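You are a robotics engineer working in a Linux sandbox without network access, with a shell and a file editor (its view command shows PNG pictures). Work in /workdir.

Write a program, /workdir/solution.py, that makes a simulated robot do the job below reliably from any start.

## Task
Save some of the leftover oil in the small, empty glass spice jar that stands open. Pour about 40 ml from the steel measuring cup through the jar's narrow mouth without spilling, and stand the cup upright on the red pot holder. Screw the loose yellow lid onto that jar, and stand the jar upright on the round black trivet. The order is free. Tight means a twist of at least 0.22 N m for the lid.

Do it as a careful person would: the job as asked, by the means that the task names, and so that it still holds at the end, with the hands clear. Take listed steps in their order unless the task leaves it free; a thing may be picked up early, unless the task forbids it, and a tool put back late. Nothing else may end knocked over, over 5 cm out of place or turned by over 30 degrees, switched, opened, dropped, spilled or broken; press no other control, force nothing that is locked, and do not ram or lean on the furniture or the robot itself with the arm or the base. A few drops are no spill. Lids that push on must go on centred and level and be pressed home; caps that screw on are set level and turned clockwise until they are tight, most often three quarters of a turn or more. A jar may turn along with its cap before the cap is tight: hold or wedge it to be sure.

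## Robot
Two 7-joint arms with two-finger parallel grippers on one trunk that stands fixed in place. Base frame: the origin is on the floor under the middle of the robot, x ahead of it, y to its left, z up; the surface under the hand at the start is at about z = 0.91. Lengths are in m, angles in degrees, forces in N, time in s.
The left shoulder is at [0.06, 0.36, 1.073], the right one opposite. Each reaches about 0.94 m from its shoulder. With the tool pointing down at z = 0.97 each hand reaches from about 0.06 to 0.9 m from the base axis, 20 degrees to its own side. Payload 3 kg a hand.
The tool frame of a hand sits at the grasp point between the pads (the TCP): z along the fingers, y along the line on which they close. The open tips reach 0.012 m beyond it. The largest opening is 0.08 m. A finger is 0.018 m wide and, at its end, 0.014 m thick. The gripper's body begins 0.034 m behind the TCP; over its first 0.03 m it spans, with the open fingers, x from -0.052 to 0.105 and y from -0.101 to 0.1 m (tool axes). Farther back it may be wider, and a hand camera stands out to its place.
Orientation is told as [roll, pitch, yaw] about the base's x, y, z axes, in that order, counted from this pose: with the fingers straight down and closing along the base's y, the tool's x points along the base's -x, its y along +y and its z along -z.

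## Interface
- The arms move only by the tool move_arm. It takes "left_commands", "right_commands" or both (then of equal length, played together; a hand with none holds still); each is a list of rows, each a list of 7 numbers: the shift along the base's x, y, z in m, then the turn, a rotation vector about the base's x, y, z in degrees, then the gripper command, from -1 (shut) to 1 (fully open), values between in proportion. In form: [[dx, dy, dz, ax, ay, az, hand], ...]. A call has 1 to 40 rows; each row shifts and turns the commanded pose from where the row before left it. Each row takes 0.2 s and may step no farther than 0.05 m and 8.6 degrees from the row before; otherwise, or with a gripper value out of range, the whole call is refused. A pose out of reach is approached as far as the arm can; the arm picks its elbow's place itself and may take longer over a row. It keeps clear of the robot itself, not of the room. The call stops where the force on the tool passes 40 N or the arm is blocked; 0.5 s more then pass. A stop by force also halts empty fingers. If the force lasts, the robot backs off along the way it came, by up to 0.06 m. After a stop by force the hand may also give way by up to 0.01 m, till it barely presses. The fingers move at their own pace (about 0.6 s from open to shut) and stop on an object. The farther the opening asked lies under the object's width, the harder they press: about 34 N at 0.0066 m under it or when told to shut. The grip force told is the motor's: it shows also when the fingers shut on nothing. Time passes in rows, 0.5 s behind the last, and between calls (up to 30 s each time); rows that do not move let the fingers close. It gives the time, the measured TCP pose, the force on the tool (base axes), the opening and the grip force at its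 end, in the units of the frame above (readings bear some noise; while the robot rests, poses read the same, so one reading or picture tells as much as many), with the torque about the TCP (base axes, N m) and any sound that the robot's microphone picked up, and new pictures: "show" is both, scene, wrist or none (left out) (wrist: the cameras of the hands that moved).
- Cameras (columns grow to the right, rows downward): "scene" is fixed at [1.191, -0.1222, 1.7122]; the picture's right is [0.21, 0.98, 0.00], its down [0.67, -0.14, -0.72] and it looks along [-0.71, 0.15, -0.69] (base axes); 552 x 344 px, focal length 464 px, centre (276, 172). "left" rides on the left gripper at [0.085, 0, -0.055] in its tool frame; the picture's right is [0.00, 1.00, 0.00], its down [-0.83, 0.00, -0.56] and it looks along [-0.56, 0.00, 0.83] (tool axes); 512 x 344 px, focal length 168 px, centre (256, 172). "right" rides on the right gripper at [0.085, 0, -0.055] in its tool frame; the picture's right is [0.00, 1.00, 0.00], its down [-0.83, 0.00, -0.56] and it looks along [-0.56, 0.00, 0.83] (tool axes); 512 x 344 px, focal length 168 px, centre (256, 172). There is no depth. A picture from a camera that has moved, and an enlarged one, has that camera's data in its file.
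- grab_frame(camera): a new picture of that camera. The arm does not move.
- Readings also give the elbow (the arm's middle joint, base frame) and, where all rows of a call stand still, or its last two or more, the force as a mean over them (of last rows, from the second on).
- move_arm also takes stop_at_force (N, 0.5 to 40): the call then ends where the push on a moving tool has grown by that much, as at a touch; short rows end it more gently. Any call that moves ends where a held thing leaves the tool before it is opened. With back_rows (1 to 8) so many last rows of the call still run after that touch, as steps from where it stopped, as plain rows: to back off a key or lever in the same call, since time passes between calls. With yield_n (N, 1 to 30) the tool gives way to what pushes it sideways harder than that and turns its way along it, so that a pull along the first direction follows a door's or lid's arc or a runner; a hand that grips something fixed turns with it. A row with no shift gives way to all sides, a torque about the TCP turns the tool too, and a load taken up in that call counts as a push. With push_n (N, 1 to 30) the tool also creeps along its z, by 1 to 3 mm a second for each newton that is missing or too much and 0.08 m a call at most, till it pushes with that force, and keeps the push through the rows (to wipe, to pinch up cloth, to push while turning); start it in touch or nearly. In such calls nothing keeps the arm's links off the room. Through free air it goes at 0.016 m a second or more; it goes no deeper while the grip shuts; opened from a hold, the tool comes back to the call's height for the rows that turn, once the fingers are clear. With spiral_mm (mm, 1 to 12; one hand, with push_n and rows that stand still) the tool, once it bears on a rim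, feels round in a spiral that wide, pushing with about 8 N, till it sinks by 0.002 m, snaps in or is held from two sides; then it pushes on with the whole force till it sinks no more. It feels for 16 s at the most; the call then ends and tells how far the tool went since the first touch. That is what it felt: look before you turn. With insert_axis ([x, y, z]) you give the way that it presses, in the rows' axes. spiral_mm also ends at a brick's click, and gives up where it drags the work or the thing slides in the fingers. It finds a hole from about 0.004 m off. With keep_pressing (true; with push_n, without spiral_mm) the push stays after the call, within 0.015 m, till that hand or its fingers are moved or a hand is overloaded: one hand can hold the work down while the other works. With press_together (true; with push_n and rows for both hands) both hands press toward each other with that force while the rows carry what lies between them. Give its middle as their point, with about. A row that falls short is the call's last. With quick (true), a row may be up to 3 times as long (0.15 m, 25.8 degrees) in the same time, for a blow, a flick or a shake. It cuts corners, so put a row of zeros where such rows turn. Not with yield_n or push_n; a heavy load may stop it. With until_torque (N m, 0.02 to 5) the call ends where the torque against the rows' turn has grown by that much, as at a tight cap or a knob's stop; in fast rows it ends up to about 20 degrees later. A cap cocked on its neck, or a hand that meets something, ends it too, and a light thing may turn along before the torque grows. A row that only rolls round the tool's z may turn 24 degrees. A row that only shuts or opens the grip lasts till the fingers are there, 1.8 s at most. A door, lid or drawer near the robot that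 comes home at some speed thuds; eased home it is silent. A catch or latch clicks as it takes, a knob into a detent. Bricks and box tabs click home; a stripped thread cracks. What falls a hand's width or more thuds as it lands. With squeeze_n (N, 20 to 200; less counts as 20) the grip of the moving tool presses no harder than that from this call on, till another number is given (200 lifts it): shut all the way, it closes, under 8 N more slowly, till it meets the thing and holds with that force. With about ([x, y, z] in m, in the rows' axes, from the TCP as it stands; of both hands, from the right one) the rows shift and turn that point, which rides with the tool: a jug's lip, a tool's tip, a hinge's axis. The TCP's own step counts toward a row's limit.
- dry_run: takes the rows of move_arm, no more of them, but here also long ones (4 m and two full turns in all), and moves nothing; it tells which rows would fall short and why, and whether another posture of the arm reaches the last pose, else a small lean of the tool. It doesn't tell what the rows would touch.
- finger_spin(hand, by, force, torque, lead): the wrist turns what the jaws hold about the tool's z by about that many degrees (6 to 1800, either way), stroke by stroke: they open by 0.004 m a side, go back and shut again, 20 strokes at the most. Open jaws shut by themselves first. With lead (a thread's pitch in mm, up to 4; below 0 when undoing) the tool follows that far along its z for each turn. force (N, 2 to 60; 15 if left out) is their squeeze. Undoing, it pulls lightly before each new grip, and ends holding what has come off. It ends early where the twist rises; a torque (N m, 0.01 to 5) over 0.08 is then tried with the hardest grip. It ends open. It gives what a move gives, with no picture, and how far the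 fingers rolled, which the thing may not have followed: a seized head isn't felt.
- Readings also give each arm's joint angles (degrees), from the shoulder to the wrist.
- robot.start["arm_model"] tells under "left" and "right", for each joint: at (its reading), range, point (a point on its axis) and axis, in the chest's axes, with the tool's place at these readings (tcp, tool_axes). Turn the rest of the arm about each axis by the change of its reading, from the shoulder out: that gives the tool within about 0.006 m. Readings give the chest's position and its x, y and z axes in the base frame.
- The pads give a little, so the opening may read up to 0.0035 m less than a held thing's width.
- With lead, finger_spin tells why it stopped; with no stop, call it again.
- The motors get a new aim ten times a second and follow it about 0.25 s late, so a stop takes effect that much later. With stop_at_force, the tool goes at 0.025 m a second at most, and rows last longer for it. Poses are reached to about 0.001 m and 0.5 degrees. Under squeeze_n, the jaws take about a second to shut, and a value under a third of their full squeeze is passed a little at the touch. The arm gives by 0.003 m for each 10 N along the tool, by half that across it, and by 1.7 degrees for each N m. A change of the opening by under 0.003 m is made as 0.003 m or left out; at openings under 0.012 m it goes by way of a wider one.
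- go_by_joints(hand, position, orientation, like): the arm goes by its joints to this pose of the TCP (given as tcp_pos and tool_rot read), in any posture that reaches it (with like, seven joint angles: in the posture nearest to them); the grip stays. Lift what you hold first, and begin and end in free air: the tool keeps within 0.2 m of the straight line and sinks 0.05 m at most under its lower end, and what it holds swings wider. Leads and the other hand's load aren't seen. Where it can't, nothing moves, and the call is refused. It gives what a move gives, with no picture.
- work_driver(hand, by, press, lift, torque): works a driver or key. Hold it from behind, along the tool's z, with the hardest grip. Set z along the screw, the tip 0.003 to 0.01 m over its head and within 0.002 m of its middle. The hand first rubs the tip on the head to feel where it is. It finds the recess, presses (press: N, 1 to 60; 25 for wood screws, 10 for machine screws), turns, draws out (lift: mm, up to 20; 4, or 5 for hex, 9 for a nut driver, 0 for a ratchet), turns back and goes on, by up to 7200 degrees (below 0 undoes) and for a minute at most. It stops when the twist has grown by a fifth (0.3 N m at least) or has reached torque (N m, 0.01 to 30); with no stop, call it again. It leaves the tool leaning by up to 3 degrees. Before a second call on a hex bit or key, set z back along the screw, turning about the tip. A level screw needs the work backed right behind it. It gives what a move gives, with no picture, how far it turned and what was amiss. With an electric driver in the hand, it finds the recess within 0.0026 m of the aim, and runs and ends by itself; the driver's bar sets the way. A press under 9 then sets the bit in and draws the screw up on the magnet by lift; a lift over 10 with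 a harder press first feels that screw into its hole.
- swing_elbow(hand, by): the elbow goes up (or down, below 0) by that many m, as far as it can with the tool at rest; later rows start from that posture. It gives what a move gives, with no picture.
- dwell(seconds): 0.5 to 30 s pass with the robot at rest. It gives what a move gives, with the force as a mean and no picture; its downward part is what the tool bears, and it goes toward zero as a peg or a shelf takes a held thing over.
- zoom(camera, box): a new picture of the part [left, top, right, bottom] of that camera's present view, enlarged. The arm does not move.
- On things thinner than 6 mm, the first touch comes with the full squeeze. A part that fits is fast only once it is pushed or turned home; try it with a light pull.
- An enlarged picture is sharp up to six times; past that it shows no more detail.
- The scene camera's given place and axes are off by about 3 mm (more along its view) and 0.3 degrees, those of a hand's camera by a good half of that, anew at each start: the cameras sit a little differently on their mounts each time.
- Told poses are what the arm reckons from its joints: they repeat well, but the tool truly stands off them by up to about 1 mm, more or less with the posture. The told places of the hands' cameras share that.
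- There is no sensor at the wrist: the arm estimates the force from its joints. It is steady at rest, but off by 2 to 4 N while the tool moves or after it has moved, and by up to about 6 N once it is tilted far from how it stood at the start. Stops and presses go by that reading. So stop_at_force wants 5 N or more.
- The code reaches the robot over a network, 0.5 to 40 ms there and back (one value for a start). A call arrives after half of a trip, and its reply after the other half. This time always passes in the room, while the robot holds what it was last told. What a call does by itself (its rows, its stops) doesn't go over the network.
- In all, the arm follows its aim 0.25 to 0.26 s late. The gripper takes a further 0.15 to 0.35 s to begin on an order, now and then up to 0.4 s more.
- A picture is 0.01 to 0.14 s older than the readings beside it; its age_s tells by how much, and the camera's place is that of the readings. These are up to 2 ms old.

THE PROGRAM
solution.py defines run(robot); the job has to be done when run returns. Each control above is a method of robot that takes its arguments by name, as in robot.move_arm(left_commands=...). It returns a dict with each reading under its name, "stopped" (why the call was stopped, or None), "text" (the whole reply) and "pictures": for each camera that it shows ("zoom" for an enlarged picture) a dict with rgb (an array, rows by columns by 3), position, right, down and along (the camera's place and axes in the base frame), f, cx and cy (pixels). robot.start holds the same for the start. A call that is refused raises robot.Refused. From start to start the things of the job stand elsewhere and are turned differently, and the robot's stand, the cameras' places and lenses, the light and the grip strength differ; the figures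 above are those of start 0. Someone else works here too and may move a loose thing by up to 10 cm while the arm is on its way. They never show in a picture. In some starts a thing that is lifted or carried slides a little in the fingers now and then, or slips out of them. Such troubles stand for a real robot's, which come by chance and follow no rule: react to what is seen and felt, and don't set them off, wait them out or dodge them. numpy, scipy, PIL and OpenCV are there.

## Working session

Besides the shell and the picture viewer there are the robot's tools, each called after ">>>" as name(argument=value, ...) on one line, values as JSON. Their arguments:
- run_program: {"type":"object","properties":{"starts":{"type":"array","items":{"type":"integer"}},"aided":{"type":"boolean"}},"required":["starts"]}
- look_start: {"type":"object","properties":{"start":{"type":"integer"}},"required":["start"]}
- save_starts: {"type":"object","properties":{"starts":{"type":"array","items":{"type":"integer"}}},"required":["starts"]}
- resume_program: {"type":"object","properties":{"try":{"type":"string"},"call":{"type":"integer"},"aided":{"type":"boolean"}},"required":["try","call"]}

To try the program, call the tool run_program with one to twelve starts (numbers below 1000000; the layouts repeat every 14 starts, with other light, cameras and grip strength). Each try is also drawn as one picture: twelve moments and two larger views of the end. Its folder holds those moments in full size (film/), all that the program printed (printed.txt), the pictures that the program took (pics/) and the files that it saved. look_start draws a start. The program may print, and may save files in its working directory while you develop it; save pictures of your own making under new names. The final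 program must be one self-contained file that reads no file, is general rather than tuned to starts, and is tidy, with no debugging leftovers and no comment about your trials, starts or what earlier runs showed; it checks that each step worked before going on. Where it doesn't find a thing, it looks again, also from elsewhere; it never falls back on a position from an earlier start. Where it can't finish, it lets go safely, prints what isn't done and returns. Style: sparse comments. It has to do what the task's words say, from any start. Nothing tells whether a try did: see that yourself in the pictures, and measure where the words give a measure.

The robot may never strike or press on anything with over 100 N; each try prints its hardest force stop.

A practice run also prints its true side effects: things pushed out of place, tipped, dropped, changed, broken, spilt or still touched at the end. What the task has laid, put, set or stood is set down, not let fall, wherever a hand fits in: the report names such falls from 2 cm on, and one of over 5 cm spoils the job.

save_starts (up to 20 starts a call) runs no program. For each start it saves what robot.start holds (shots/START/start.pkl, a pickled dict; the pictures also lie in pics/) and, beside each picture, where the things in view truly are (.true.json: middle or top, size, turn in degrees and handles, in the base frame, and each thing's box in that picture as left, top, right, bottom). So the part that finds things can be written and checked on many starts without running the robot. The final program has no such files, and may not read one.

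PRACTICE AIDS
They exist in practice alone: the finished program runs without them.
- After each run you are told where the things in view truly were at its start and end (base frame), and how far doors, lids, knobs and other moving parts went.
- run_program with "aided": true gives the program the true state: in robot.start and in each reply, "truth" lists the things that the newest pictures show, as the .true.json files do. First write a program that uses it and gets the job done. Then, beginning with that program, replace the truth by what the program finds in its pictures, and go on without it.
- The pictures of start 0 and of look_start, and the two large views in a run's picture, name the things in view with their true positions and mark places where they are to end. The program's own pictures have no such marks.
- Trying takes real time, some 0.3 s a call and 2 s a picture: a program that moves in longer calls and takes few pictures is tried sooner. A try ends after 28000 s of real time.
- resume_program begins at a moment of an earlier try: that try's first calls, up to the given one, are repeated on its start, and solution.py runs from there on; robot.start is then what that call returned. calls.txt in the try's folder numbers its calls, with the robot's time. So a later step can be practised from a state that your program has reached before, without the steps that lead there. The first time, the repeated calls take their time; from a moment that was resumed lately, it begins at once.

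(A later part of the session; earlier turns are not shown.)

```bash
cd /workdir && ls dev dev/parts && wc -l dev/parts/* && cat dev/parts/70_job.py
```

```text
dev:
bak
base0.py
col.py
collect.py
cupg.py
dbg.sh
debug.py
ed.py
fing0.py
fing1.py
fing2.py
firstfind.py
jumps.py
kflip.py
kin.py
kpour.py
kpour2.py
lg.sh
meas.py
mk.sh
mv.py
o.txt
ov.py
p_fall.py
p_fall2.py
p_flip.py
p_grip.py
p_held.py
p_held2.py
p_perturb.py
p_pour.py
p_q.py
p_rel.py
p_rest.py
p_seat.py
p_twist.py
p_vice.py
parts
r.py
sheet.py
sheet0.png
sheet1.png
sheet2.png
sheet3.png
show.py
src.py
t.png
t2.png
tcup.py
tfall.py
tfall2.py
tfit.py
tfloor.py
thandle.py
theld.py
theld2.py
theld3.py
theld4.py
theld5.py
theld6.py
theld7.py
theld8.py
thollow.py
tile.py
tjar.py
tjar2.py
tjar3.py
tjar4.py
tlid.py
toil.py
tpad.py
truth.py
tspot.py
tsurvey.py

dev/parts:
10_base.py
20_view.py
30_survey.py
40_fits.py
45_oil.py
50_arm.py
60_bench.py
70_job.py
   83 dev/parts/10_base.py
   97 dev/parts/20_view.py
  100 dev/parts/30_survey.py
  119 dev/parts/40_fits.py
   89 dev/parts/45_oil.py
  244 dev/parts/50_arm.py
   95 dev/parts/60_bench.py
  523 dev/parts/70_job.py
 1350 total


# ---------------------------------------------------------------- the job

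class Job(Bench):
    def __init__(self, robot):
        super().__init__(robot)
        self.in_jar = 0.0
        self.capped = False
        self.rim, self.sag = None, np.zeros(3)
        self.tilt, self.pour_yaw, self.aimed = 0.0, 0.0, False

    # ---- room for the work

    def cup_grip(self):
        return self.where["cup"] + CUP_GRIP * heading(self.handle) + CUP_GRIP_Z * UP

    def low_things(self):
        """Discs of (middle, radius, height) for what is in the jar's way."""
        cup = [(self.where["cup"] + along * heading(self.handle), radius, CUP_RIM_Z + PAD_Z)
               for along, radius in ((0, CUP_RIM_R), (0.06, 0.015), (0.085, 0.015), (0.11, 0.018))]
        return cup + [(self.where["trivet"], TRIVET_R, TRIVET_Z), (self.where["pad"], PAD_R, PAD_Z),
                      (self.where["lid"], LID_R, LID_Z)]

    def suits_jar(self, spot, margin=0.0):
        """Whether all that is left to do can be done with the jar there."""
        reach = self.right.reach(spot) + margin
        pourable = reach < NEAR_POUR or (reach < FAR_POUR and spot[0] - margin > 0.62)
        clear_of_cup = hand_gap(self.cup_grip(), self.handle, spot) > JAR_R + 0.012 + margin
        return (self.left.reach(spot) + margin < 0.745 and apart(spot, self.where["lid"]) > 0.086 + margin
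                and (self.in_jar > LEAST_PORTION or (pourable and clear_of_cup)))

    def free_spot(self):
        """A good place for the jar, by a short and low way, and how high it has to be lifted for it."""
        middles, radii, heights = map(np.array, zip(*self.low_things()))
        choices = []
        for xy in np.mgrid[0.51:0.72:0.01, -0.15:0.26:0.01].reshape(2, -1).T:
            way = np.linspace(self.where["jar"], above(xy, 0), 40)
            gaps = np.linalg.norm((way[:, None] - middles)[..., :2], axis=-1) - radii - JAR_R
            if gaps[-1].min() > 0.03 and self.suits_jar(way[-1], 0.02):
                lift = 0.018 + heights[gaps.min(0) < 0.012].max(initial=0)
                choices.append((apart(way[0], xy) + 6 * lift, way[-1], lift))
        require(choices, "there is no room for the jar")
        return min(choices, key=lambda choice: choice[0])[1:]

    def take_jar(self):
        arm, foot = self.left, self.where["jar"]
        outward = arm.outward(foot)
        slant = np.clip((arm.reach(foot) - 0.72) * 220, 0, 40)
        yaw, lean = outward - 180 if slant else arm.easy_yaw(foot), lean_toward(outward, slant)
        back = -orientation(yaw, lean)[:, 2]
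        arm.travel(foot + NECK_GRIP_Z * UP + 0.09 * back, yaw, lean)
        for distance in (0.04, 0.0):
            quality, foot = fit_jar(arm.look(foot + 0.085 * UP, 0.05), foot)
            require(quality > 0.45, "the jar is not where it was")
            reply = arm.go(foot + NECK_GRIP_Z * UP + distance * back, yaw, lean, step=0.005, stop_at_force=7)
            require(not reply["stopped"], "the hand met something on its way to the jar")
        arm.open_to(0)
        require(arm.holds(NECK_WIDTH), "the jar was not gripped")

    def make_room(self):
        """Move the jar, if it stands badly for the work."""
        arm = self.left
        if self.suits_jar(self.where["jar"]):
            return
        self.find(arm, "jar")
        spot, lift = self.free_spot()
        self.take_jar()
        arm.shift((TABLE + NECK_GRIP_Z + lift - arm.place[2]) * UP, step=0.003)
        if arm.holds(NECK_WIDTH):
            arm.go(spot + (NECK_GRIP_Z + lift) * UP, lean=arm.lean, step=0.008, stop_at_force=10)
        self.where["jar"] = above(arm.place, 0)
        require(arm.holds(NECK_WIDTH), "the jar slipped out of the hand")
        arm.set_down(TABLE + NECK_GRIP_Z)
        arm.release()
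        require(self.suits_jar(self.find(arm, "jar")), "the jar stands badly for the work")

    # ---- cup and oil

    def take_cup(self):
        arm = self.right
        self.left.park()
        arm.open_to(0.05)
        middle = arm.middle_yaw(self.cup_grip())
        yaw = middle + wrap(self.handle - middle)
        arm.travel(above(self.cup_grip(), CLEAR_HEIGHT), yaw)
        for height in (0.036, 0.0):
            view = arm.look(self.cup_grip(), 0.12)
            quality, foot = fit_cup(view, self.where["cup"], 0.03)
            require(quality > 0.65, "the cup is not where it was")
            self.note_cup(view, foot)
            require(abs(wrap(self.handle - yaw)) < 20 and self.suits_jar(self.where["jar"]), "the cup has moved")
            yaw += wrap(self.handle - yaw)
            arm.move(above(self.cup_grip(), arm.place[2] - TABLE), yaw)
            require(arm.lower(self.cup_grip()[2] + height), "the hand met something on its way to the cup")
        quality, foot = fit_cup(arm.look(), self.where["cup"], 0.01)
        require(quality > 0.6 and apart(foot, self.where["cup"]) < 0.005, "the cup has moved")
        arm.open_to(0)
        require(arm.holds(HANDLE_WIDTH), "the cup's handle was not gripped")
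        self.rim, self.sag = arm.frame.T @ (foot + CUP_RIM_Z * UP - arm.place), np.zeros(3)
        arm.rise(0.2, **GENTLY)
        self.see_held_cup()

    def see_held_cup(self):
        arm = self.right
        view = arm.look()
        require(arm.holds(HANDLE_WIDTH), "the cup slipped out of the hand")
        quality, rim, sag = fit_held_cup(view, arm.place, arm.frame)
        require(quality > 0.55, "the cup does not sit well in the hand")
        self.rim, self.sag = rim, sag
        return view

    def pour_pose(self, tilt):
        """The tool's pose that tilts the cup sideways; once the jar is in sight, with the lip just over its mouth."""
        jar, behind = self.where["jar"], self.pour_yaw + 90
        axes = orientation(self.pour_yaw, lean_toward(behind, tilt))
        frame = axes @ turn(self.sag, -1)
        gap = 0.005 + 0.014 / np.tan(np.radians(max(tilt, 8.5) if self.aimed else 8.5))
        drawn_in = 0.002 * max(0, SIGHT_TILT - tilt) * heading(self.right.outward(jar))
        lip = jar + (JAR_TOP_Z + gap) * UP + 0.0045 * heading(behind) + 0.001 * heading(self.pour_yaw) - drawn_in
        return lip + (CUP_MOUTH_R + 0.001) * axes[:, 1] - frame @ self.rim, frame

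    def tip(self, tilt, pace):
        tilts = np.linspace(self.tilt, tilt, int(np.ceil(abs(tilt - self.tilt) / pace)) + 1)
        reply = self.right.follow([self.pour_pose(each) for each in tilts])
        self.tilt = tilt
        miss = np.linalg.norm(self.right.place - self.pour_pose(tilt)[0])
        require(not reply["stopped"] and miss < (0.004 if self.aimed else 0.015), "the cup cannot be held over the jar")

    def watch_pour(self):
        """Correct the aim; the oil in the cup, or None if it cannot be made out."""
        arm = self.right
        view = self.see_held_cup()
        middle, axes = arm.place + arm.frame @ self.rim, arm.frame @ turn(self.sag, 1)
        quality, volume = fit_cup_oil(view, middle, axes)
        if self.tilt > SIGHT_TILT:
            seen, foot = fit_jar(view.hide(middle + (CUP_RIM_R + 0.002) * RING @ axes.T), self.where["jar"])
            require(seen > 0.5, "the jar is not under the cup")
            self.where["jar"], self.aimed = foot, True
        return volume if quality > 0.22 else None

    def pour(self):
        """Measure the oil while it nears the lip, then tilt slowly to where the right rest stays in the cup."""
        arm, jar, before = self.right, self.where["jar"], self.in_jar
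        self.tilt, self.aimed = 0.0, False
        self.pour_yaw = arm.outward(jar) + (-30 if arm.reach(jar) < NEAR_POUR else 180)
        arm.travel(self.pour_pose(0)[0], arm.easy_yaw(jar), **GENTLY)
        arm.move(yaw=self.pour_yaw, **GENTLY)
        self.see_held_cup()
        try:
            volumes, brim = [], 46.0
            while self.tilt < brim - 0.5:
                self.tip(min(max(self.tilt + 7, 11), brim), 1.5)
                volume = self.watch_pour()
                if volume is not None:
                    volumes.append(volume)
                    brim = tilt_keeping(np.median(volumes[-3:])) - 3
            require(volumes, "no oil was seen in the cup")
            require(self.aimed, "the cup is too full to be aimed")
            full = np.median(volumes[-3:])
            last = tilt_keeping(full - (PORTION - before))
            for tilt in np.linspace(self.tilt, last, int(np.ceil((last - self.tilt) / 1.8)) + 1)[1:]:
                self.in_jar = before + max(0, full - oil_kept(tilt))
                self.tip(tilt, 0.05)
                self.watch_pour()
            arm.call("dwell", seconds=3)
        finally:
            self.level_cup()

    def level_cup(self):
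        arm = self.right
        reached = min(self.tilt, float(np.linalg.norm(arm.lean)))
        arm.follow([self.pour_pose(tilt) for tilt in np.r_[np.arange(reached, 0, -1.0), 0]])

    def gauge_jar(self):
        arm = self.left
        foot = self.find(arm, "jar")
        require(arm.lower(foot[2] + 0.1), "the hand met something beside the jar")
        quality, volume = fit_jar_oil(arm.look(foot + 0.05 * UP, 0.03), foot)
        if quality > 0.5:
            print(f"The jar holds about {volume:.0f} ml.")
            if volume < self.in_jar - 5:
                self.in_jar = volume

    def pad_has_moved(self):
        """The cup hides the pot holder from the hand that carries it, so the other hand looks."""
        self.overlook(self.left, *OVERLOOKS[-1])
        score, xy = candidates("pad", [self.left.look().hide_hand()], near=self.where["pad"])[0]
        moved = score > 0.4 and apart(xy, self.where["pad"]) > 0.03
        if moved:
            self.where["pad"] = above(xy, 0)
        return moved

    def put_cup_down(self):
        arm = self.right

        def foot():
            return above(self.where["pad"] - 0.015 * heading(REST_YAW), PAD_Z)

        def pose(height):
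            lean = -orientation(REST_YAW) @ self.sag
            return foot() + (CUP_RIM_Z + height) * UP - orientation(REST_YAW, lean) @ self.rim, REST_YAW, lean

        arm.travel(*pose(0.12), **GENTLY)
        if self.pad_has_moved():
            arm.travel(*pose(0.12), **GENTLY)
        self.where["cup"] = foot()
        self.handle_votes[:] = 0
        for height, step in ((0.025, 0.005), (-0.001, 0.003)):
            with suppress(Trouble):
                self.see_held_cup()
            arm.go(*pose(height), step=step, swing=1.5, stop_at_force=6)
        arm.release()

    def fill_jar(self):
        if self.in_jar < LEAST_PORTION:
            self.find(self.left, "jar")
            self.find(self.right, "cup")
            self.make_room()
            self.take_cup()
            self.pour()
            self.put_cup_down()
        self.gauge_jar()
        require(self.in_jar > LEAST_PORTION, "there is too little oil in the jar")

    def cup_is_on_pad(self):
        pad = self.find(self.right, "pad")
        return apart(self.find(self.right, "cup"), pad) < 0.055

    def stand_cup(self):
        if not self.cup_is_on_pad():
            self.make_room()
            self.take_cup()
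            self.put_cup_down()
            require(self.cup_is_on_pad(), "the cup is not on the pot holder")

    # ---- lid and jar

    def yaw_at_lid(self, arm, foot):
        def room(yaw):
            fingers = [apart(foot + y * heading(yaw + 90), self.where["trivet"]) - TRIVET_R for y in (-0.054, 0.054)]
            body = [hand_gap(foot, yaw, self.where[name]) - r for name, r in (("jar", JAR_R), ("cup", CUP_RIM_R))]
            return np.clip(min(*fingers, *body), 0, 0.05)

        yaws = arm.middle_yaw(foot) + np.arange(-155, 156, 5.0)
        return max(yaws, key=lambda yaw: room(yaw) - 1e-5 * abs(yaw - arm.easy_yaw(foot)))

    def take_lid(self, name):
        arm, foot = self.left, self.where[name]
        arm.travel(foot + (LID_GRIP_Z + 0.1) * UP, self.yaw_at_lid(arm, foot))
        for height in (0.035, 0.0):
            quality, foot = fit_lid(arm.look(foot + LID_Z * UP, 0.05), foot)
            require(quality > 0.45, "the lid is not where it was")
            self.where[name] = foot
            arm.move(above(foot, arm.place[2] - TABLE))
            require(arm.lower(foot[2] + LID_GRIP_Z + height), "the hand met something on its way to the lid")
        arm.open_to(0)
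        require(arm.holds(LID_WIDTH), "the lid was not gripped")

    def see_held_lid(self):
        """The foot of the lid, in the tool's frame."""
        arm = self.left
        foot = arm.place - LID_GRIP_Z * UP
        view = arm.look(foot + LID_Z / 2 * UP, 0.04)
        require(arm.holds(LID_WIDTH), "the lid slipped out of the hand")
        quality, foot = fit_lid(view, foot, 0.01, axes=arm.frame.T[[0, 2]])
        require(quality > 0.45, "the lid does not sit well in the hand")
        return arm.frame.T @ (foot - arm.place)

    def put_lid_down(self, arm):
        """Set what is held by the lid down where it was seen last."""
        foot = self.where["cap" if self.capped else "lid"]
        arm.travel(foot + (LID_GRIP_Z + 0.02) * UP, self.yaw_at_lid(arm, foot), **GENTLY)
        arm.set_down(foot[2] + LID_GRIP_Z)
        arm.release()

    def roomiest_spot(self):
        """The place that both hands reach with the most room around it."""
        radii = {"jar": 0.04, "cup": 0.06, "trivet": TRIVET_R, "pad": PAD_R}
        spots = [xy for xy in np.mgrid[0.5:0.63:0.01, -0.04:0.17:0.01].reshape(2, -1).T if self.right.reach(xy) < 0.71]
        return above(max(spots, key=lambda xy: min(apart(xy, self.where[name]) - r for name, r in radii.items())), 0)

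    def flip_lid(self):
        """Handed over from tips to tips, the lid changes ends."""
        left, right = self.left, self.right
        self.take_lid("lid")
        left.travel(HANDOVER, 0, **GENTLY)
        grip = self.see_held_lid() - [0, 0, LID_Z - LID_GRIP_Z]
        left.move(lean=lean_toward(-90, 90))
        ways = {left: side_way(HANDOVER, -90, 0), right: side_way(left.place + left.frame @ grip, 90, 90)}
        right.travel(*ways[right][0])
        try:
            right.approach(ways[right])
            right.open_to(0)
        finally:
            empty = left if right.holds(LID_WIDTH) else right
            empty.withdraw(ways[empty])
        require(empty is left, "the lid was not handed over")
        left.park()
        right.move()
        self.where["lid"] = self.roomiest_spot()
        self.put_lid_down(right)
        self.find(left, "lid")
        require(not self.lid_upside_down, "the lid lies upside down")

    def set_lid_on(self):
        """The fit is close, so the lid is tilted, hooked against the neck with its low edge, and then levelled."""
        arm, jar = self.left, self.where["jar"]
        yaw = arm.outward(jar) + 65
        arm.travel(jar + (JAR_TOP_Z + 0.025 + LID_GRIP_Z) * UP, yaw)
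        held = self.see_held_lid()
        view = arm.look(jar + 0.08 * UP, 0.05)
        view.hide(arm.place + arm.frame @ held + (LID_R + 0.002) * RING + np.array([-0.001, LID_Z])[:, None, None] * UP)
        quality, jar = fit_jar(view, jar)
        require(quality > 0.4, "the jar is not under the lid")
        self.where["jar"] = jar

        def pose(outside, depth, tilt):
            lean = lean_toward(yaw + 180, tilt)
            edge = jar + (NECK_R + outside) * heading(yaw) + (JAR_TOP_Z - depth) * UP
            return edge - orientation(yaw, lean) @ (held - [NECK_R + 0.0004, 0, 0]), yaw, lean

        arm.move(*pose(0.004, -0.004, 15))
        for stage in ((0.004, 0.0033, 15), (-0.002, 0.0033, 15), (-0.002, 0.0033, 0), (0, 0.006, 0)):
            if arm.go(*pose(*stage), step=0.001, swing=1.5, stop_at_force=7)["stopped"]:
                arm.shift(0.02 * UP)
                raise Trouble("the lid does not go over the jar's neck")
        seat = jar[2] + CAP_Z + held[2]
        require(not arm.lower(seat - 0.004, force=5) and arm.place[2] < seat + 0.005, "the lid does not seat")

    def start_thread(self):
        """Pressed down, the jar stays put while the lid is turned on far enough to carry it."""
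        arm = self.left
        arm.play([[0, 0, 0, 0, 0, 0, arm.grip]] * 5, push_n=10)
        loose = arm.place[2]
        for _ in range(3):
            arm.roll(-240, 8, push_n=10)
            if arm.place[2] < loose - 0.001:
                self.capped = True
                self.where["cap"] = above(arm.place, self.where["jar"][2] - TABLE + CAP_Z)
                return
            arm.open_to(0.055)
            arm.roll(240, 16)
            arm.open_to(0)
        raise Trouble("the lid does not take the thread")

    def twist(self):
        return (self.left.read("torque")[2] - self.right.read("torque")[2]) / 2

    @contextmanager
    def right_hand_beside(self, cap):
        """Around the upright jar's body. It lets go only while the left hand has the lid."""
        arm, way = self.right, side_way(cap + (BODY_GRIP_Z - CAP_Z) * UP, VICE_YAW, VICE_YAW)
        arm.travel(*way[0])
        try:
            arm.approach(way)
            yield
        finally:
            if arm.holds(BODY_WIDTH, 0.01) and not self.regain_lid(cap):
                self.lay_jar_down(arm)
            else:
                arm.withdraw(way)

    def tighten(self):
        left, right = self.left, self.right
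        left.travel(VICE, FIRST_TURN_YAW, **GENTLY)
        with self.right_hand_beside(left.place + left.frame @ self.see_held_lid()):
            for _ in range(3):
                slack = self.twist()
                right.open_to(0)
                require(right.holds(BODY_WIDTH), "the jar's body was not gripped")
                if self.turn_until_tight(slack):
                    return
                right.open_to(0.08)
                left.roll(FIRST_TURN_YAW - left.yaw, 8)
            raise Trouble("the lid does not get tight")

    def turn_until_tight(self, slack):
        """The readings are rough, so what the twist has over the one needed is summed."""
        excess, most = 0.0, 0.0
        for _ in range(64):
            self.left.roll(-3, 1.5)
            require(self.left.holds(LID_WIDTH), "the lid slipped out of the hand")
            twist = self.twist() - slack
            excess, most = max(0, excess + twist - 1.2 * TWIST), max(most, twist)
            if excess > 0.8 or twist > 3 * TWIST:
                print(f"The lid is turned on with about {most:.2f} N m.")
                return True
        return False

    def regain_lid(self, cap):
        """The jar may lean in the right hand; then the lid lies lower, and the shutting fingers right it."""
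        arm = self.left
        for _ in range(3):
            if arm.holds(LID_WIDTH):
                break
            with suppress(Trouble):
                arm.open_to(0.08)
                arm.rise(VICE[2] - TABLE + 0.05)
                arm.travel(VICE + 0.1 * UP, FIRST_TURN_YAW)
                foot = fit_lid(arm.look(cap + LID_Z * UP, 0.05), cap, 0.03)[1]
                arm.move(foot + 0.05 * UP)
                arm.lower(VICE[2] - 0.35 * apart(foot, cap))
                arm.go(above(VICE, arm.place[2] - TABLE), step=0.002)
                arm.open_to(0)
        return arm.holds(LID_WIDTH)

    def lay_jar_down(self, arm):
        """Held by its body, the capped jar can only be laid down."""
        spot = self.roomiest_spot()
        self.other(arm).release()
        self.other(arm).park()
        arm.travel(spot + 0.06 * UP, arm.easy_yaw(spot), **GENTLY)
        arm.set_down(TABLE + JAR_R)
        self.where["fallen cap"] = spot + FALLEN_GRIP * heading(arm.yaw)
        arm.release()

    def fallen_grip(self, arm):
        spot = self.find(arm, "fallen cap")
        _, spot, angle = fit_fallen_cap(arm.look(spot + JAR_R * UP, 0.06), spot)
        return spot - FALLEN_GRIP * heading(angle) + JAR_R * UP, angle

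    def take_fallen_jar(self, arm):
        grip, angle = self.fallen_grip(arm)
        middle = arm.middle_yaw(grip)
        arm.travel(grip + 0.08 * UP, middle + np.clip(wrap(angle - middle), -160, 160))
        require(arm.lower(grip[2]), "the hand met something on its way to the fallen jar")
        arm.open_to(0)
        require(arm.holds(BODY_WIDTH), "the fallen jar was not gripped")

    def right_fallen_jar(self):
        """The right hand picks it up and turns it upright; the left one takes it over by the lid."""
        left, right = self.left, self.right
        self.where.setdefault("fallen cap", above(self.where["cap"], 0))
        if right.reach(self.fallen_grip(left)[0]) > 0.73:
            self.take_fallen_jar(left)
            self.lay_jar_down(left)
        self.take_fallen_jar(right)
        cap = VICE - LID_GRIP_Z * UP
        with self.right_hand_beside(cap):
            require(self.regain_lid(cap), "the fallen jar was not handed over")
        self.where["cap"] = self.roomiest_spot() + CAP_Z * UP
        self.put_lid_down(left)

    def find_cap(self):
        with suppress(Trouble):
            return self.find(self.left, "cap")
        self.right_fallen_jar()
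        return self.find(self.left, "cap")

    def cap_jar(self):
        if self.capped:
            self.find_cap()
            self.take_lid("cap")
        else:
            self.find(self.left, "jar")
            self.find(self.left, "lid")
            self.make_room()
            if self.lid_upside_down:
                self.flip_lid()
            self.take_lid("lid")
            self.set_lid_on()
            self.start_thread()
        self.tighten()

    def jar_is_on_trivet(self):
        trivet = self.find(self.left, "trivet")
        return apart(self.find_cap(), trivet) < 0.045

    def stand_jar(self):
        arm = self.left
        if not arm.holds(LID_WIDTH):
            if self.jar_is_on_trivet():
                return
            self.take_lid("cap")
        trivet = self.find(arm, "trivet")
        spot = trivet - np.clip(arm.reach(trivet) - 0.73, 0, 0.035) * heading(arm.outward(trivet))
        arm.travel(spot + (TRIVET_Z + CAP_Z + LID_GRIP_Z + 0.03) * UP, arm.yaw, **GENTLY)
        score, xy = candidates("trivet", [arm.look().hide_hand()], near=trivet)[0]
        require(score > 0.3 and apart(xy, trivet) < 0.015, "the trivet has moved")
        rest = TABLE + TRIVET_Z + CAP_Z + self.see_held_lid()[2]
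        require(arm.set_down(rest), "the trivet is not under the jar")
        self.where["cap"] = above(arm.place, TRIVET_Z + CAP_Z)
        arm.release()
        require(self.jar_is_on_trivet(), "the jar is not on the trivet")

    # ---- trouble

    def let_go(self):
        jar_lost = self.capped and self.left.grip < 0 and self.left.read("width") < NECK_WIDTH
        if jar_lost:
            self.where["cap"] = self.foot("cap", self.left.place)
        if self.right.holds(HANDLE_WIDTH):
            self.put_cup_down()
        for arm in (self.right, self.left):
            if self.capped and arm.holds(BODY_WIDTH, 0.002):
                self.lay_jar_down(arm)
            elif arm.holds(LID_WIDTH):
                self.put_lid_down(arm)
            arm.release()
            arm.park()

    def attempt(self, step):
        for count in range(8):
            try:
                if count:
                    self.let_go()
                step()
                return True
            except Trouble as trouble:
                print(f"Trouble: {trouble}.")
        return False


def run(robot):
    job = Job(robot)
    steps = [("looking over the counter", job.survey), ("pouring the oil", job.fill_jar),
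             ("standing the cup on the pot holder", job.stand_cup), ("screwing the lid on", job.cap_jar),
             ("standing the jar on the trivet", job.stand_jar), ("the last check of the cup", job.stand_cup)]
    while steps and job.attempt(steps[0][1]):
        del steps[0]
    job.attempt(job.let_go)
    print("Not done: " + ", ".join(name for name, _ in steps) + "." if steps else "Done.")
```

```bash
cd /workdir && cat dev/parts/10_base.py dev/parts/20_view.py dev/parts/40_fits.py
```

```text
"""Pour 40 ml of oil into the spice jar, cap the jar and put cup and jar in their places.

The right hand works the cup and later holds the jar; the left hand works jar and lid.
Lengths are in m, angles in degrees, volumes in ml.
"""
from contextlib import contextmanager, suppress

import cv2
import numpy as np
from scipy.optimize import brentq
from scipy.spatial.transform import Rotation

TABLE = 0.91
CLEAR_HEIGHT, SWING_HEIGHT = 0.17, 0.3
UP = np.array([0.0, 0.0, 1.0])

SHOULDER = {"left": np.array([0.06, 0.36]), "right": np.array([0.06, -0.36])}
FINGERS_DOWN = np.diag([-1.0, 1.0, -1.0])
CAMERA_PLACE = np.array([0.085, 0.0, -0.055])
CAMERA_AXES = np.array([[0.0, 1.0, 0.0], [-0.8269, 0.0, -0.5623], [-0.5623, 0.0, 0.8269]])

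CUP_RIM_R, CUP_RIM_Z = 0.0399, 0.051
CUP_MOUTH_R, CUP_FLOOR_R, CUP_DEPTH = 0.038, 0.036, 0.05
HANDLE_WIDTH, HANDLE_Z = 0.017, 0.05
JAR_R, JAR_SHOULDER_Z, JAR_TOP_Z = 0.0213, 0.07, 0.1
JAR_BORE_R, JAR_FLOOR_Z = 0.018, 0.0025
LID_R, LID_Z, NECK_R = 0.0193, 0.018, 0.0168
CAP_Z = 0.086
TRIVET_R, TRIVET_Z = 0.09, 0.018
PAD_R, PAD_Z = 0.125, 0.012

CUP_GRIP, CUP_GRIP_Z = 0.054, 0.049
NECK_GRIP_Z, NECK_WIDTH = 0.092, 0.0345
LID_GRIP_Z, LID_WIDTH = 0.0145, 0.0383
BODY_GRIP_Z, BODY_WIDTH = 0.028, 0.0418
FALLEN_GRIP = CAP_Z + LID_Z / 2 - BODY_GRIP_Z  # the same grip, counted from the lid's middle

PORTION, LEAST_PORTION = 39.5, 34.5
RUN_OFF = 0.0008  # how far under the lip the oil comes to rest
SIGHT_TILT = 30.0  # from here on the hand's camera sees the jar past the cup's lip
NEAR_POUR, FAR_POUR = 0.68, 0.82  # the jar's reach with the handle pointing away from the robot, and toward it
REST_YAW = 75.0
TWIST = 0.22  # N m
GENTLY = {"step": 0.012, "swing": 3.5}
VICE, VICE_YAW = np.array([0.56, 0.15, 1.13]), 95.0  # where both hands meet to tighten the lid
FIRST_TURN_YAW = VICE_YAW - 90
HANDOVER = np.array([0.56, 0.05, 1.17])


class Trouble(Exception):
    """A step that cannot be finished."""


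def require(condition, trouble):
    if not condition:
        raise Trouble(trouble)


def turn(axis, degrees):
    return Rotation.from_rotvec(np.radians(degrees) * np.asarray(axis, float)).as_matrix()


def heading(degrees):
    a = np.radians(degrees)
    return np.stack([np.cos(a), np.sin(a), np.zeros_like(a)], -1)


def bearing(vector):
    return float(np.degrees(np.arctan2(vector[1], vector[0])))


def wrap(degrees):
    return (degrees + 180) % 360 - 180


def above(xy, height):
    return np.array([xy[0], xy[1], TABLE + height])


def apart(a, b):
    return float(np.hypot(a[0] - b[0], a[1] - b[1]))


# ---------------------------------------------------------------- pictures

class View:
    """A picture with its camera; colours are scaled so that the counter is (1, 1, 1)."""

    def __init__(self, picture, position=None, white=(160.0, 160.0, 160.0)):
        self.rgb = picture["rgb"].astype(np.float32) / np.float32(white)
        self.axes = np.array([picture["right"], picture["down"], picture["along"]], float)
        self.position = np.array(picture["position"] if position is None else position, float)
        self.f = picture["f"]
        self.centre = np.array([picture["cx"], picture["cy"]])

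    def project(self, points):
        d = (np.asarray(points) - self.position) @ self.axes.T
        return self.centre + self.f * d[..., :2] / np.maximum(d[..., 2:], 1e-3)

    def sample(self, points, image=None):
        """Values of the image at 3-D points; NaN outside the picture."""
        image = self.rgb if image is None else image
        uv = (self.project(points) - 0.5).astype(np.float32)
        rows = uv.reshape(-1, uv.shape[-2], 2)
        parts = [cv2.remap(image, rows[i:i + 30000], None, cv2.INTER_LINEAR, borderValue=(np.nan,) * 3)
                 for i in range(0, len(rows), 30000)]
        return np.concatenate(parts).reshape(uv.shape[:-1] + image.shape[2:])

    def hide_hand(self):
        """Blank what the hand's own open fingers and body may cover."""
        slope = self.centre + self.f * np.array([
            [-1.6, 1.1], [-1.6, 0.8], [-1.2, 0.74], [-0.62, 0.23], [-0.35, 0.23], [-0.35, 0.58], [-0.66, 0.8],
            [0.66, 0.8], [0.35, 0.58], [0.35, 0.23], [0.62, 0.23], [1.2, 0.74], [1.6, 0.8], [1.6, 1.1]])
        mask = cv2.fillPoly(np.zeros(self.rgb.shape[:2], np.uint8), [np.int32(slope)], 1)
        self.rgb[mask > 0] = np.nan
        return self

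    def hide(self, points):
        """Blank what lies behind the hull of these points."""
        hull = cv2.convexHull(np.int32(np.clip(self.project(points).reshape(-1, 2), -1e4, 1e4)))
        self.rgb[cv2.fillPoly(np.zeros(self.rgb.shape[:2], np.uint8), [hull], 1) > 0] = np.nan
        return self

    @property
    def light(self):
        return np.log(self.rgb.mean(2) + 0.05)

    @property
    def yellow(self):
        r, g, b = np.moveaxis(self.rgb, 2, 0)
        return (np.minimum(r, g) - b) / (g + 0.05)

    @property
    def oily(self):
        return np.log((self.rgb[..., 1] + 0.03) / (self.rgb[..., 2] + 0.03))

    @property
    def copper(self):
        return np.log((self.rgb[..., 0] + 0.03) / (self.rgb[..., 1] + 0.03))

    @property
    def red(self):
        r, g, b = np.moveaxis(self.rgb, 2, 0)
        return (r - np.maximum(g, b)) / (r + 0.05)

    @property
    def edges(self):
        smooth = cv2.GaussianBlur(self.light, (3, 3), 0.6)
        return np.hypot(cv2.Sobel(smooth, cv2.CV_32F, 1, 0), cv2.Sobel(smooth, cv2.CV_32F, 0, 1)) / 8


def counter_colour(picture):
    view = View(picture, white=(1, 1, 1)).hide_hand()
    spots = np.stack(np.meshgrid(np.linspace(0.45, 0.8, 40), np.linspace(-0.2, 0.3, 40), [TABLE]), -1)
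    return np.nanmedian(view.sample(spots.reshape(40, 40, 3)).reshape(-1, 3), axis=0)


def camera_offset(picture, opening):
    """Where a hand camera sits off its drawing, from the edges of the dark finger pads."""
    lines = []
    for s in (-1, 1):
        y = s * (opening / 2 + np.array([0.0091, 0.0075, 0.003, 0.008]))
        lines += [([0.009, y[0], -0.002], [0.009, y[0], 0.009], [0, s, 0]),
                  ([0.006, y[1], -0.0062], [-0.005, y[1], -0.0062], [0, s, 0]),
                  ([0.009, y[2], 0.0094], [0.009, y[3], 0.0094], [0, 0, 1.8])]
    first, last, outward = np.array(lines).transpose(1, 0, 2)[:, :, None]
    points = first + (last - first) * np.linspace(0, 1, 10)[:, None]
    view = View(picture, CAMERA_PLACE)
    view.axes = CAMERA_AXES
    root = np.sqrt(view.rgb.mean(2))
    offset = np.zeros(3)
    for step, n, image, reach in ((7e-4, 9, view.light, 8e-4), (2e-4, 4, root, 5e-4), (5e-5, 4, root, 5e-4)):
        steps = np.arange(-n, n + 1) * step
        tries = offset + np.stack(np.meshgrid(steps, steps, steps), -1).reshape(-1, 3)
        seen = points - tries[:, None, None]
        rise = (view.sample(seen + reach * outward, image) - view.sample(seen - reach * outward, image)).mean(-1)
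        offset = tries[np.argmax((np.sign(rise) * np.sqrt(abs(rise))).sum(1))]
    return offset




# ---------------------------------------------------------------- close looks

LEVEL = np.eye(3)[:2]
BEARINGS = np.arange(0, 360, 0.5)
RING = heading(np.arange(0, 360, 4.0))
JAR_SHAPE = np.array([[JAR_R, 0.002], [JAR_R, JAR_SHOULDER_Z], [0.018, 0.075], [0.018, 0.081], [NECK_R, 0.083],
                      [NECK_R, 0.097], [0.016, JAR_TOP_Z]])
LID_SHAPE = np.array([[LID_R, 0.0], [LID_R, 0.015], [0.0187, 0.017], [0.017, LID_Z]])
HANDLE_SHAPE = np.array([[0.045, 0.008], [0.075, 0.0084], [0.095, 0.0094], [0.112, 0.0103], [0.117, 0.0095]])


def search(score, centre, reach, step, axes=LEVEL):
    """The best score on a grid around a centre, and where it is."""
    ticks = np.arange(-round(reach / step), round(reach / step) + 1) * step
    tries = centre + np.stack(np.meshgrid(*[ticks] * len(axes)), -1).reshape(-1, len(axes)) @ axes
    scores = np.nan_to_num(np.concatenate([score(part) for part in np.array_split(tries, len(tries) // 2000 + 1)]))
    return float(scores.max()), tries[np.argmax(scores)]


def contrast(view, image, points, across):
    return view.sample(points + across, image) - view.sample(points - across, image)


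def outline(view, shape, foot, lowest=0.0):
    """Points on the outline of an upright round thing, counted from its foot, and their normals."""
    z = np.union1d(shape[:, 1], np.arange(shape[0, 1], shape[-1, 1], 0.005))
    r = np.interp(z, shape[:, 1], shape[:, 0])
    scale = 1 / (view.position[2] - foot[2] - z)
    centres = (foot - view.position)[:2] * scale[:, None]
    flat = centres[:, None] + (r * scale)[:, None, None] * RING[:, :2]
    covered = (np.linalg.norm(flat[:, :, None] - centres, axis=-1) < r * scale * 0.9995).any(-1)
    level, spoke = np.nonzero(~covered & (z >= lowest)[:, None])
    return r[level, None] * RING[spoke] + z[level, None] * UP, RING[spoke]


def shoulder_band(view, foot):
    """Both edges of the dark band on the near side of the jar's shoulder, and their normals."""
    near = RING[RING @ (view.position - foot) >= 0]
    return np.r_[JAR_R * near + JAR_SHOULDER_Z * UP, 0.0197 * near + 0.0724 * UP], np.r_[0.55 * near - 0.83 * UP, -near]


def fit_edges(view, image, edges_at, foot, reach, axes=LEVEL):
    """Where the image rises most evenly across a thing's edges: how well, from 0 to 1, and the foot."""
    def score(feet):
        steps = [contrast(view, image, feet[:, None] + offsets, width * normals) for offsets, normals in edges]
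        return np.mean([known_mean(np.tanh(4 * each.T), 0.4) for each in steps], 0)

    for reach, step, width in ((reach, 1e-3, 1e-3), (2e-3, 4e-4, 7e-4), (6e-4, 1e-4, 5e-4)):
        edges = edges_at(foot)
        quality, foot = search(score, foot, reach, step, axes)
    return quality, foot


def fit_jar(view, foot, reach=0.015):
    def edges_at(at):
        return [outline(view, JAR_SHAPE, at, 0.058), shoulder_band(view, at)]

    return fit_edges(view, view.light, edges_at, foot, reach)


def fit_lid(view, foot, reach=0.015, axes=LEVEL):
    return fit_edges(view, -view.yellow, lambda at: [outline(view, LID_SHAPE, at)], foot, reach, axes)


def fit_fallen_cap(view, spot, reach=0.015):
    """For the capped jar on its side, seen from above: quality, the spot under the lid, and where the lid points."""
    image, steps, fits = -view.yellow, np.linspace(-1, 1, 4)[:, None], []
    for angle in range(0, 360, 5):
        along, across = heading(angle), heading(angle + 90)
        edges = [(LID_Z / 2 * along + 0.014 * steps * across, along)]
        for side in (across, -across):
            edges += [(LID_R * side + 0.005 * steps * along, side),
                      (0.016 * side + (0.003 * steps - 0.029) * along, 5 * side)]
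        quality, middle = fit_edges(view, image, lambda at: edges, spot + JAR_R * UP, reach)
        fits.append((quality, middle - JAR_R * UP, angle))
    return max(fits, key=lambda fit: fit[0])


def looks_hollow(view, foot):
    """Whether the lid shows its dark inside."""
    top = foot + LID_Z * UP + 0.0165 * RING
    return np.nanmedian(contrast(view, view.light, top, 0.0015 * RING)) > 0.25


def fit_cup(view, foot, reach=0.015):
    light, rim = view.light, CUP_RIM_R * RING + CUP_RIM_Z * UP

    def score(feet):
        points = feet[:, None] + rim
        edges = [abs(contrast(view, light, points - inset * RING, 7e-4 * RING)) for inset in (0, 0.0012)]
        return known_mean(np.tanh(sum(edges).T / 0.4))

    return search(score, search(score, foot, reach, 1e-3)[1], 1.5e-3, 2.5e-4)


def handle_scores(view, foot):
    """For each bearing from the cup, how well the handle's sides, root and print are seen there."""
    light = view.light

    def patch(lengths, widths):
        lengths, widths = np.broadcast_arrays(lengths, widths)
        points = np.multiply.outer(lengths, heading(BEARINGS)) + np.multiply.outer(widths, heading(BEARINGS + 90))
        return view.sample(foot + HANDLE_Z * UP + points, light)

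    lengths = np.linspace(0.047, 0.116, 36).reshape(9, 4)
    half = np.interp(lengths, *HANDLE_SHAPE.T)
    sides = []
    for s in (-1, 1):
        steps = np.diff([patch(lengths, s * (half + out)).mean(1) for out in (-0.0016, 0, 0.0016)], axis=0)
        sides.append(known_mean(np.tanh(abs(steps).sum(0) / 0.15), 0.3))
    rings, strip = np.arange(0.0415, 0.048, 0.001)[:, None], np.linspace(-0.005, 0.005, 6)
    bend, *beside = (np.ptp(patch(rings, off + strip).mean(1), axis=0) for off in (0, -0.015, 0.015))
    letters, *blank = (abs(np.diff(patch(np.arange(a, b, 0.0015)[:, None], [-0.002, 0, 0.002]), axis=0)).mean((0, 1))
                       for a, b in ((0.067, 0.098), (0.052, 0.064), (0.102, 0.114)))
    cues = [*sides, np.minimum(*sides), np.tanh((bend - np.minimum(*beside)) / 0.3),
            np.tanh(np.maximum(letters - np.fmax(*blank), 0) / 0.04)]
    return np.nan_to_num(cues).mean(0)
```

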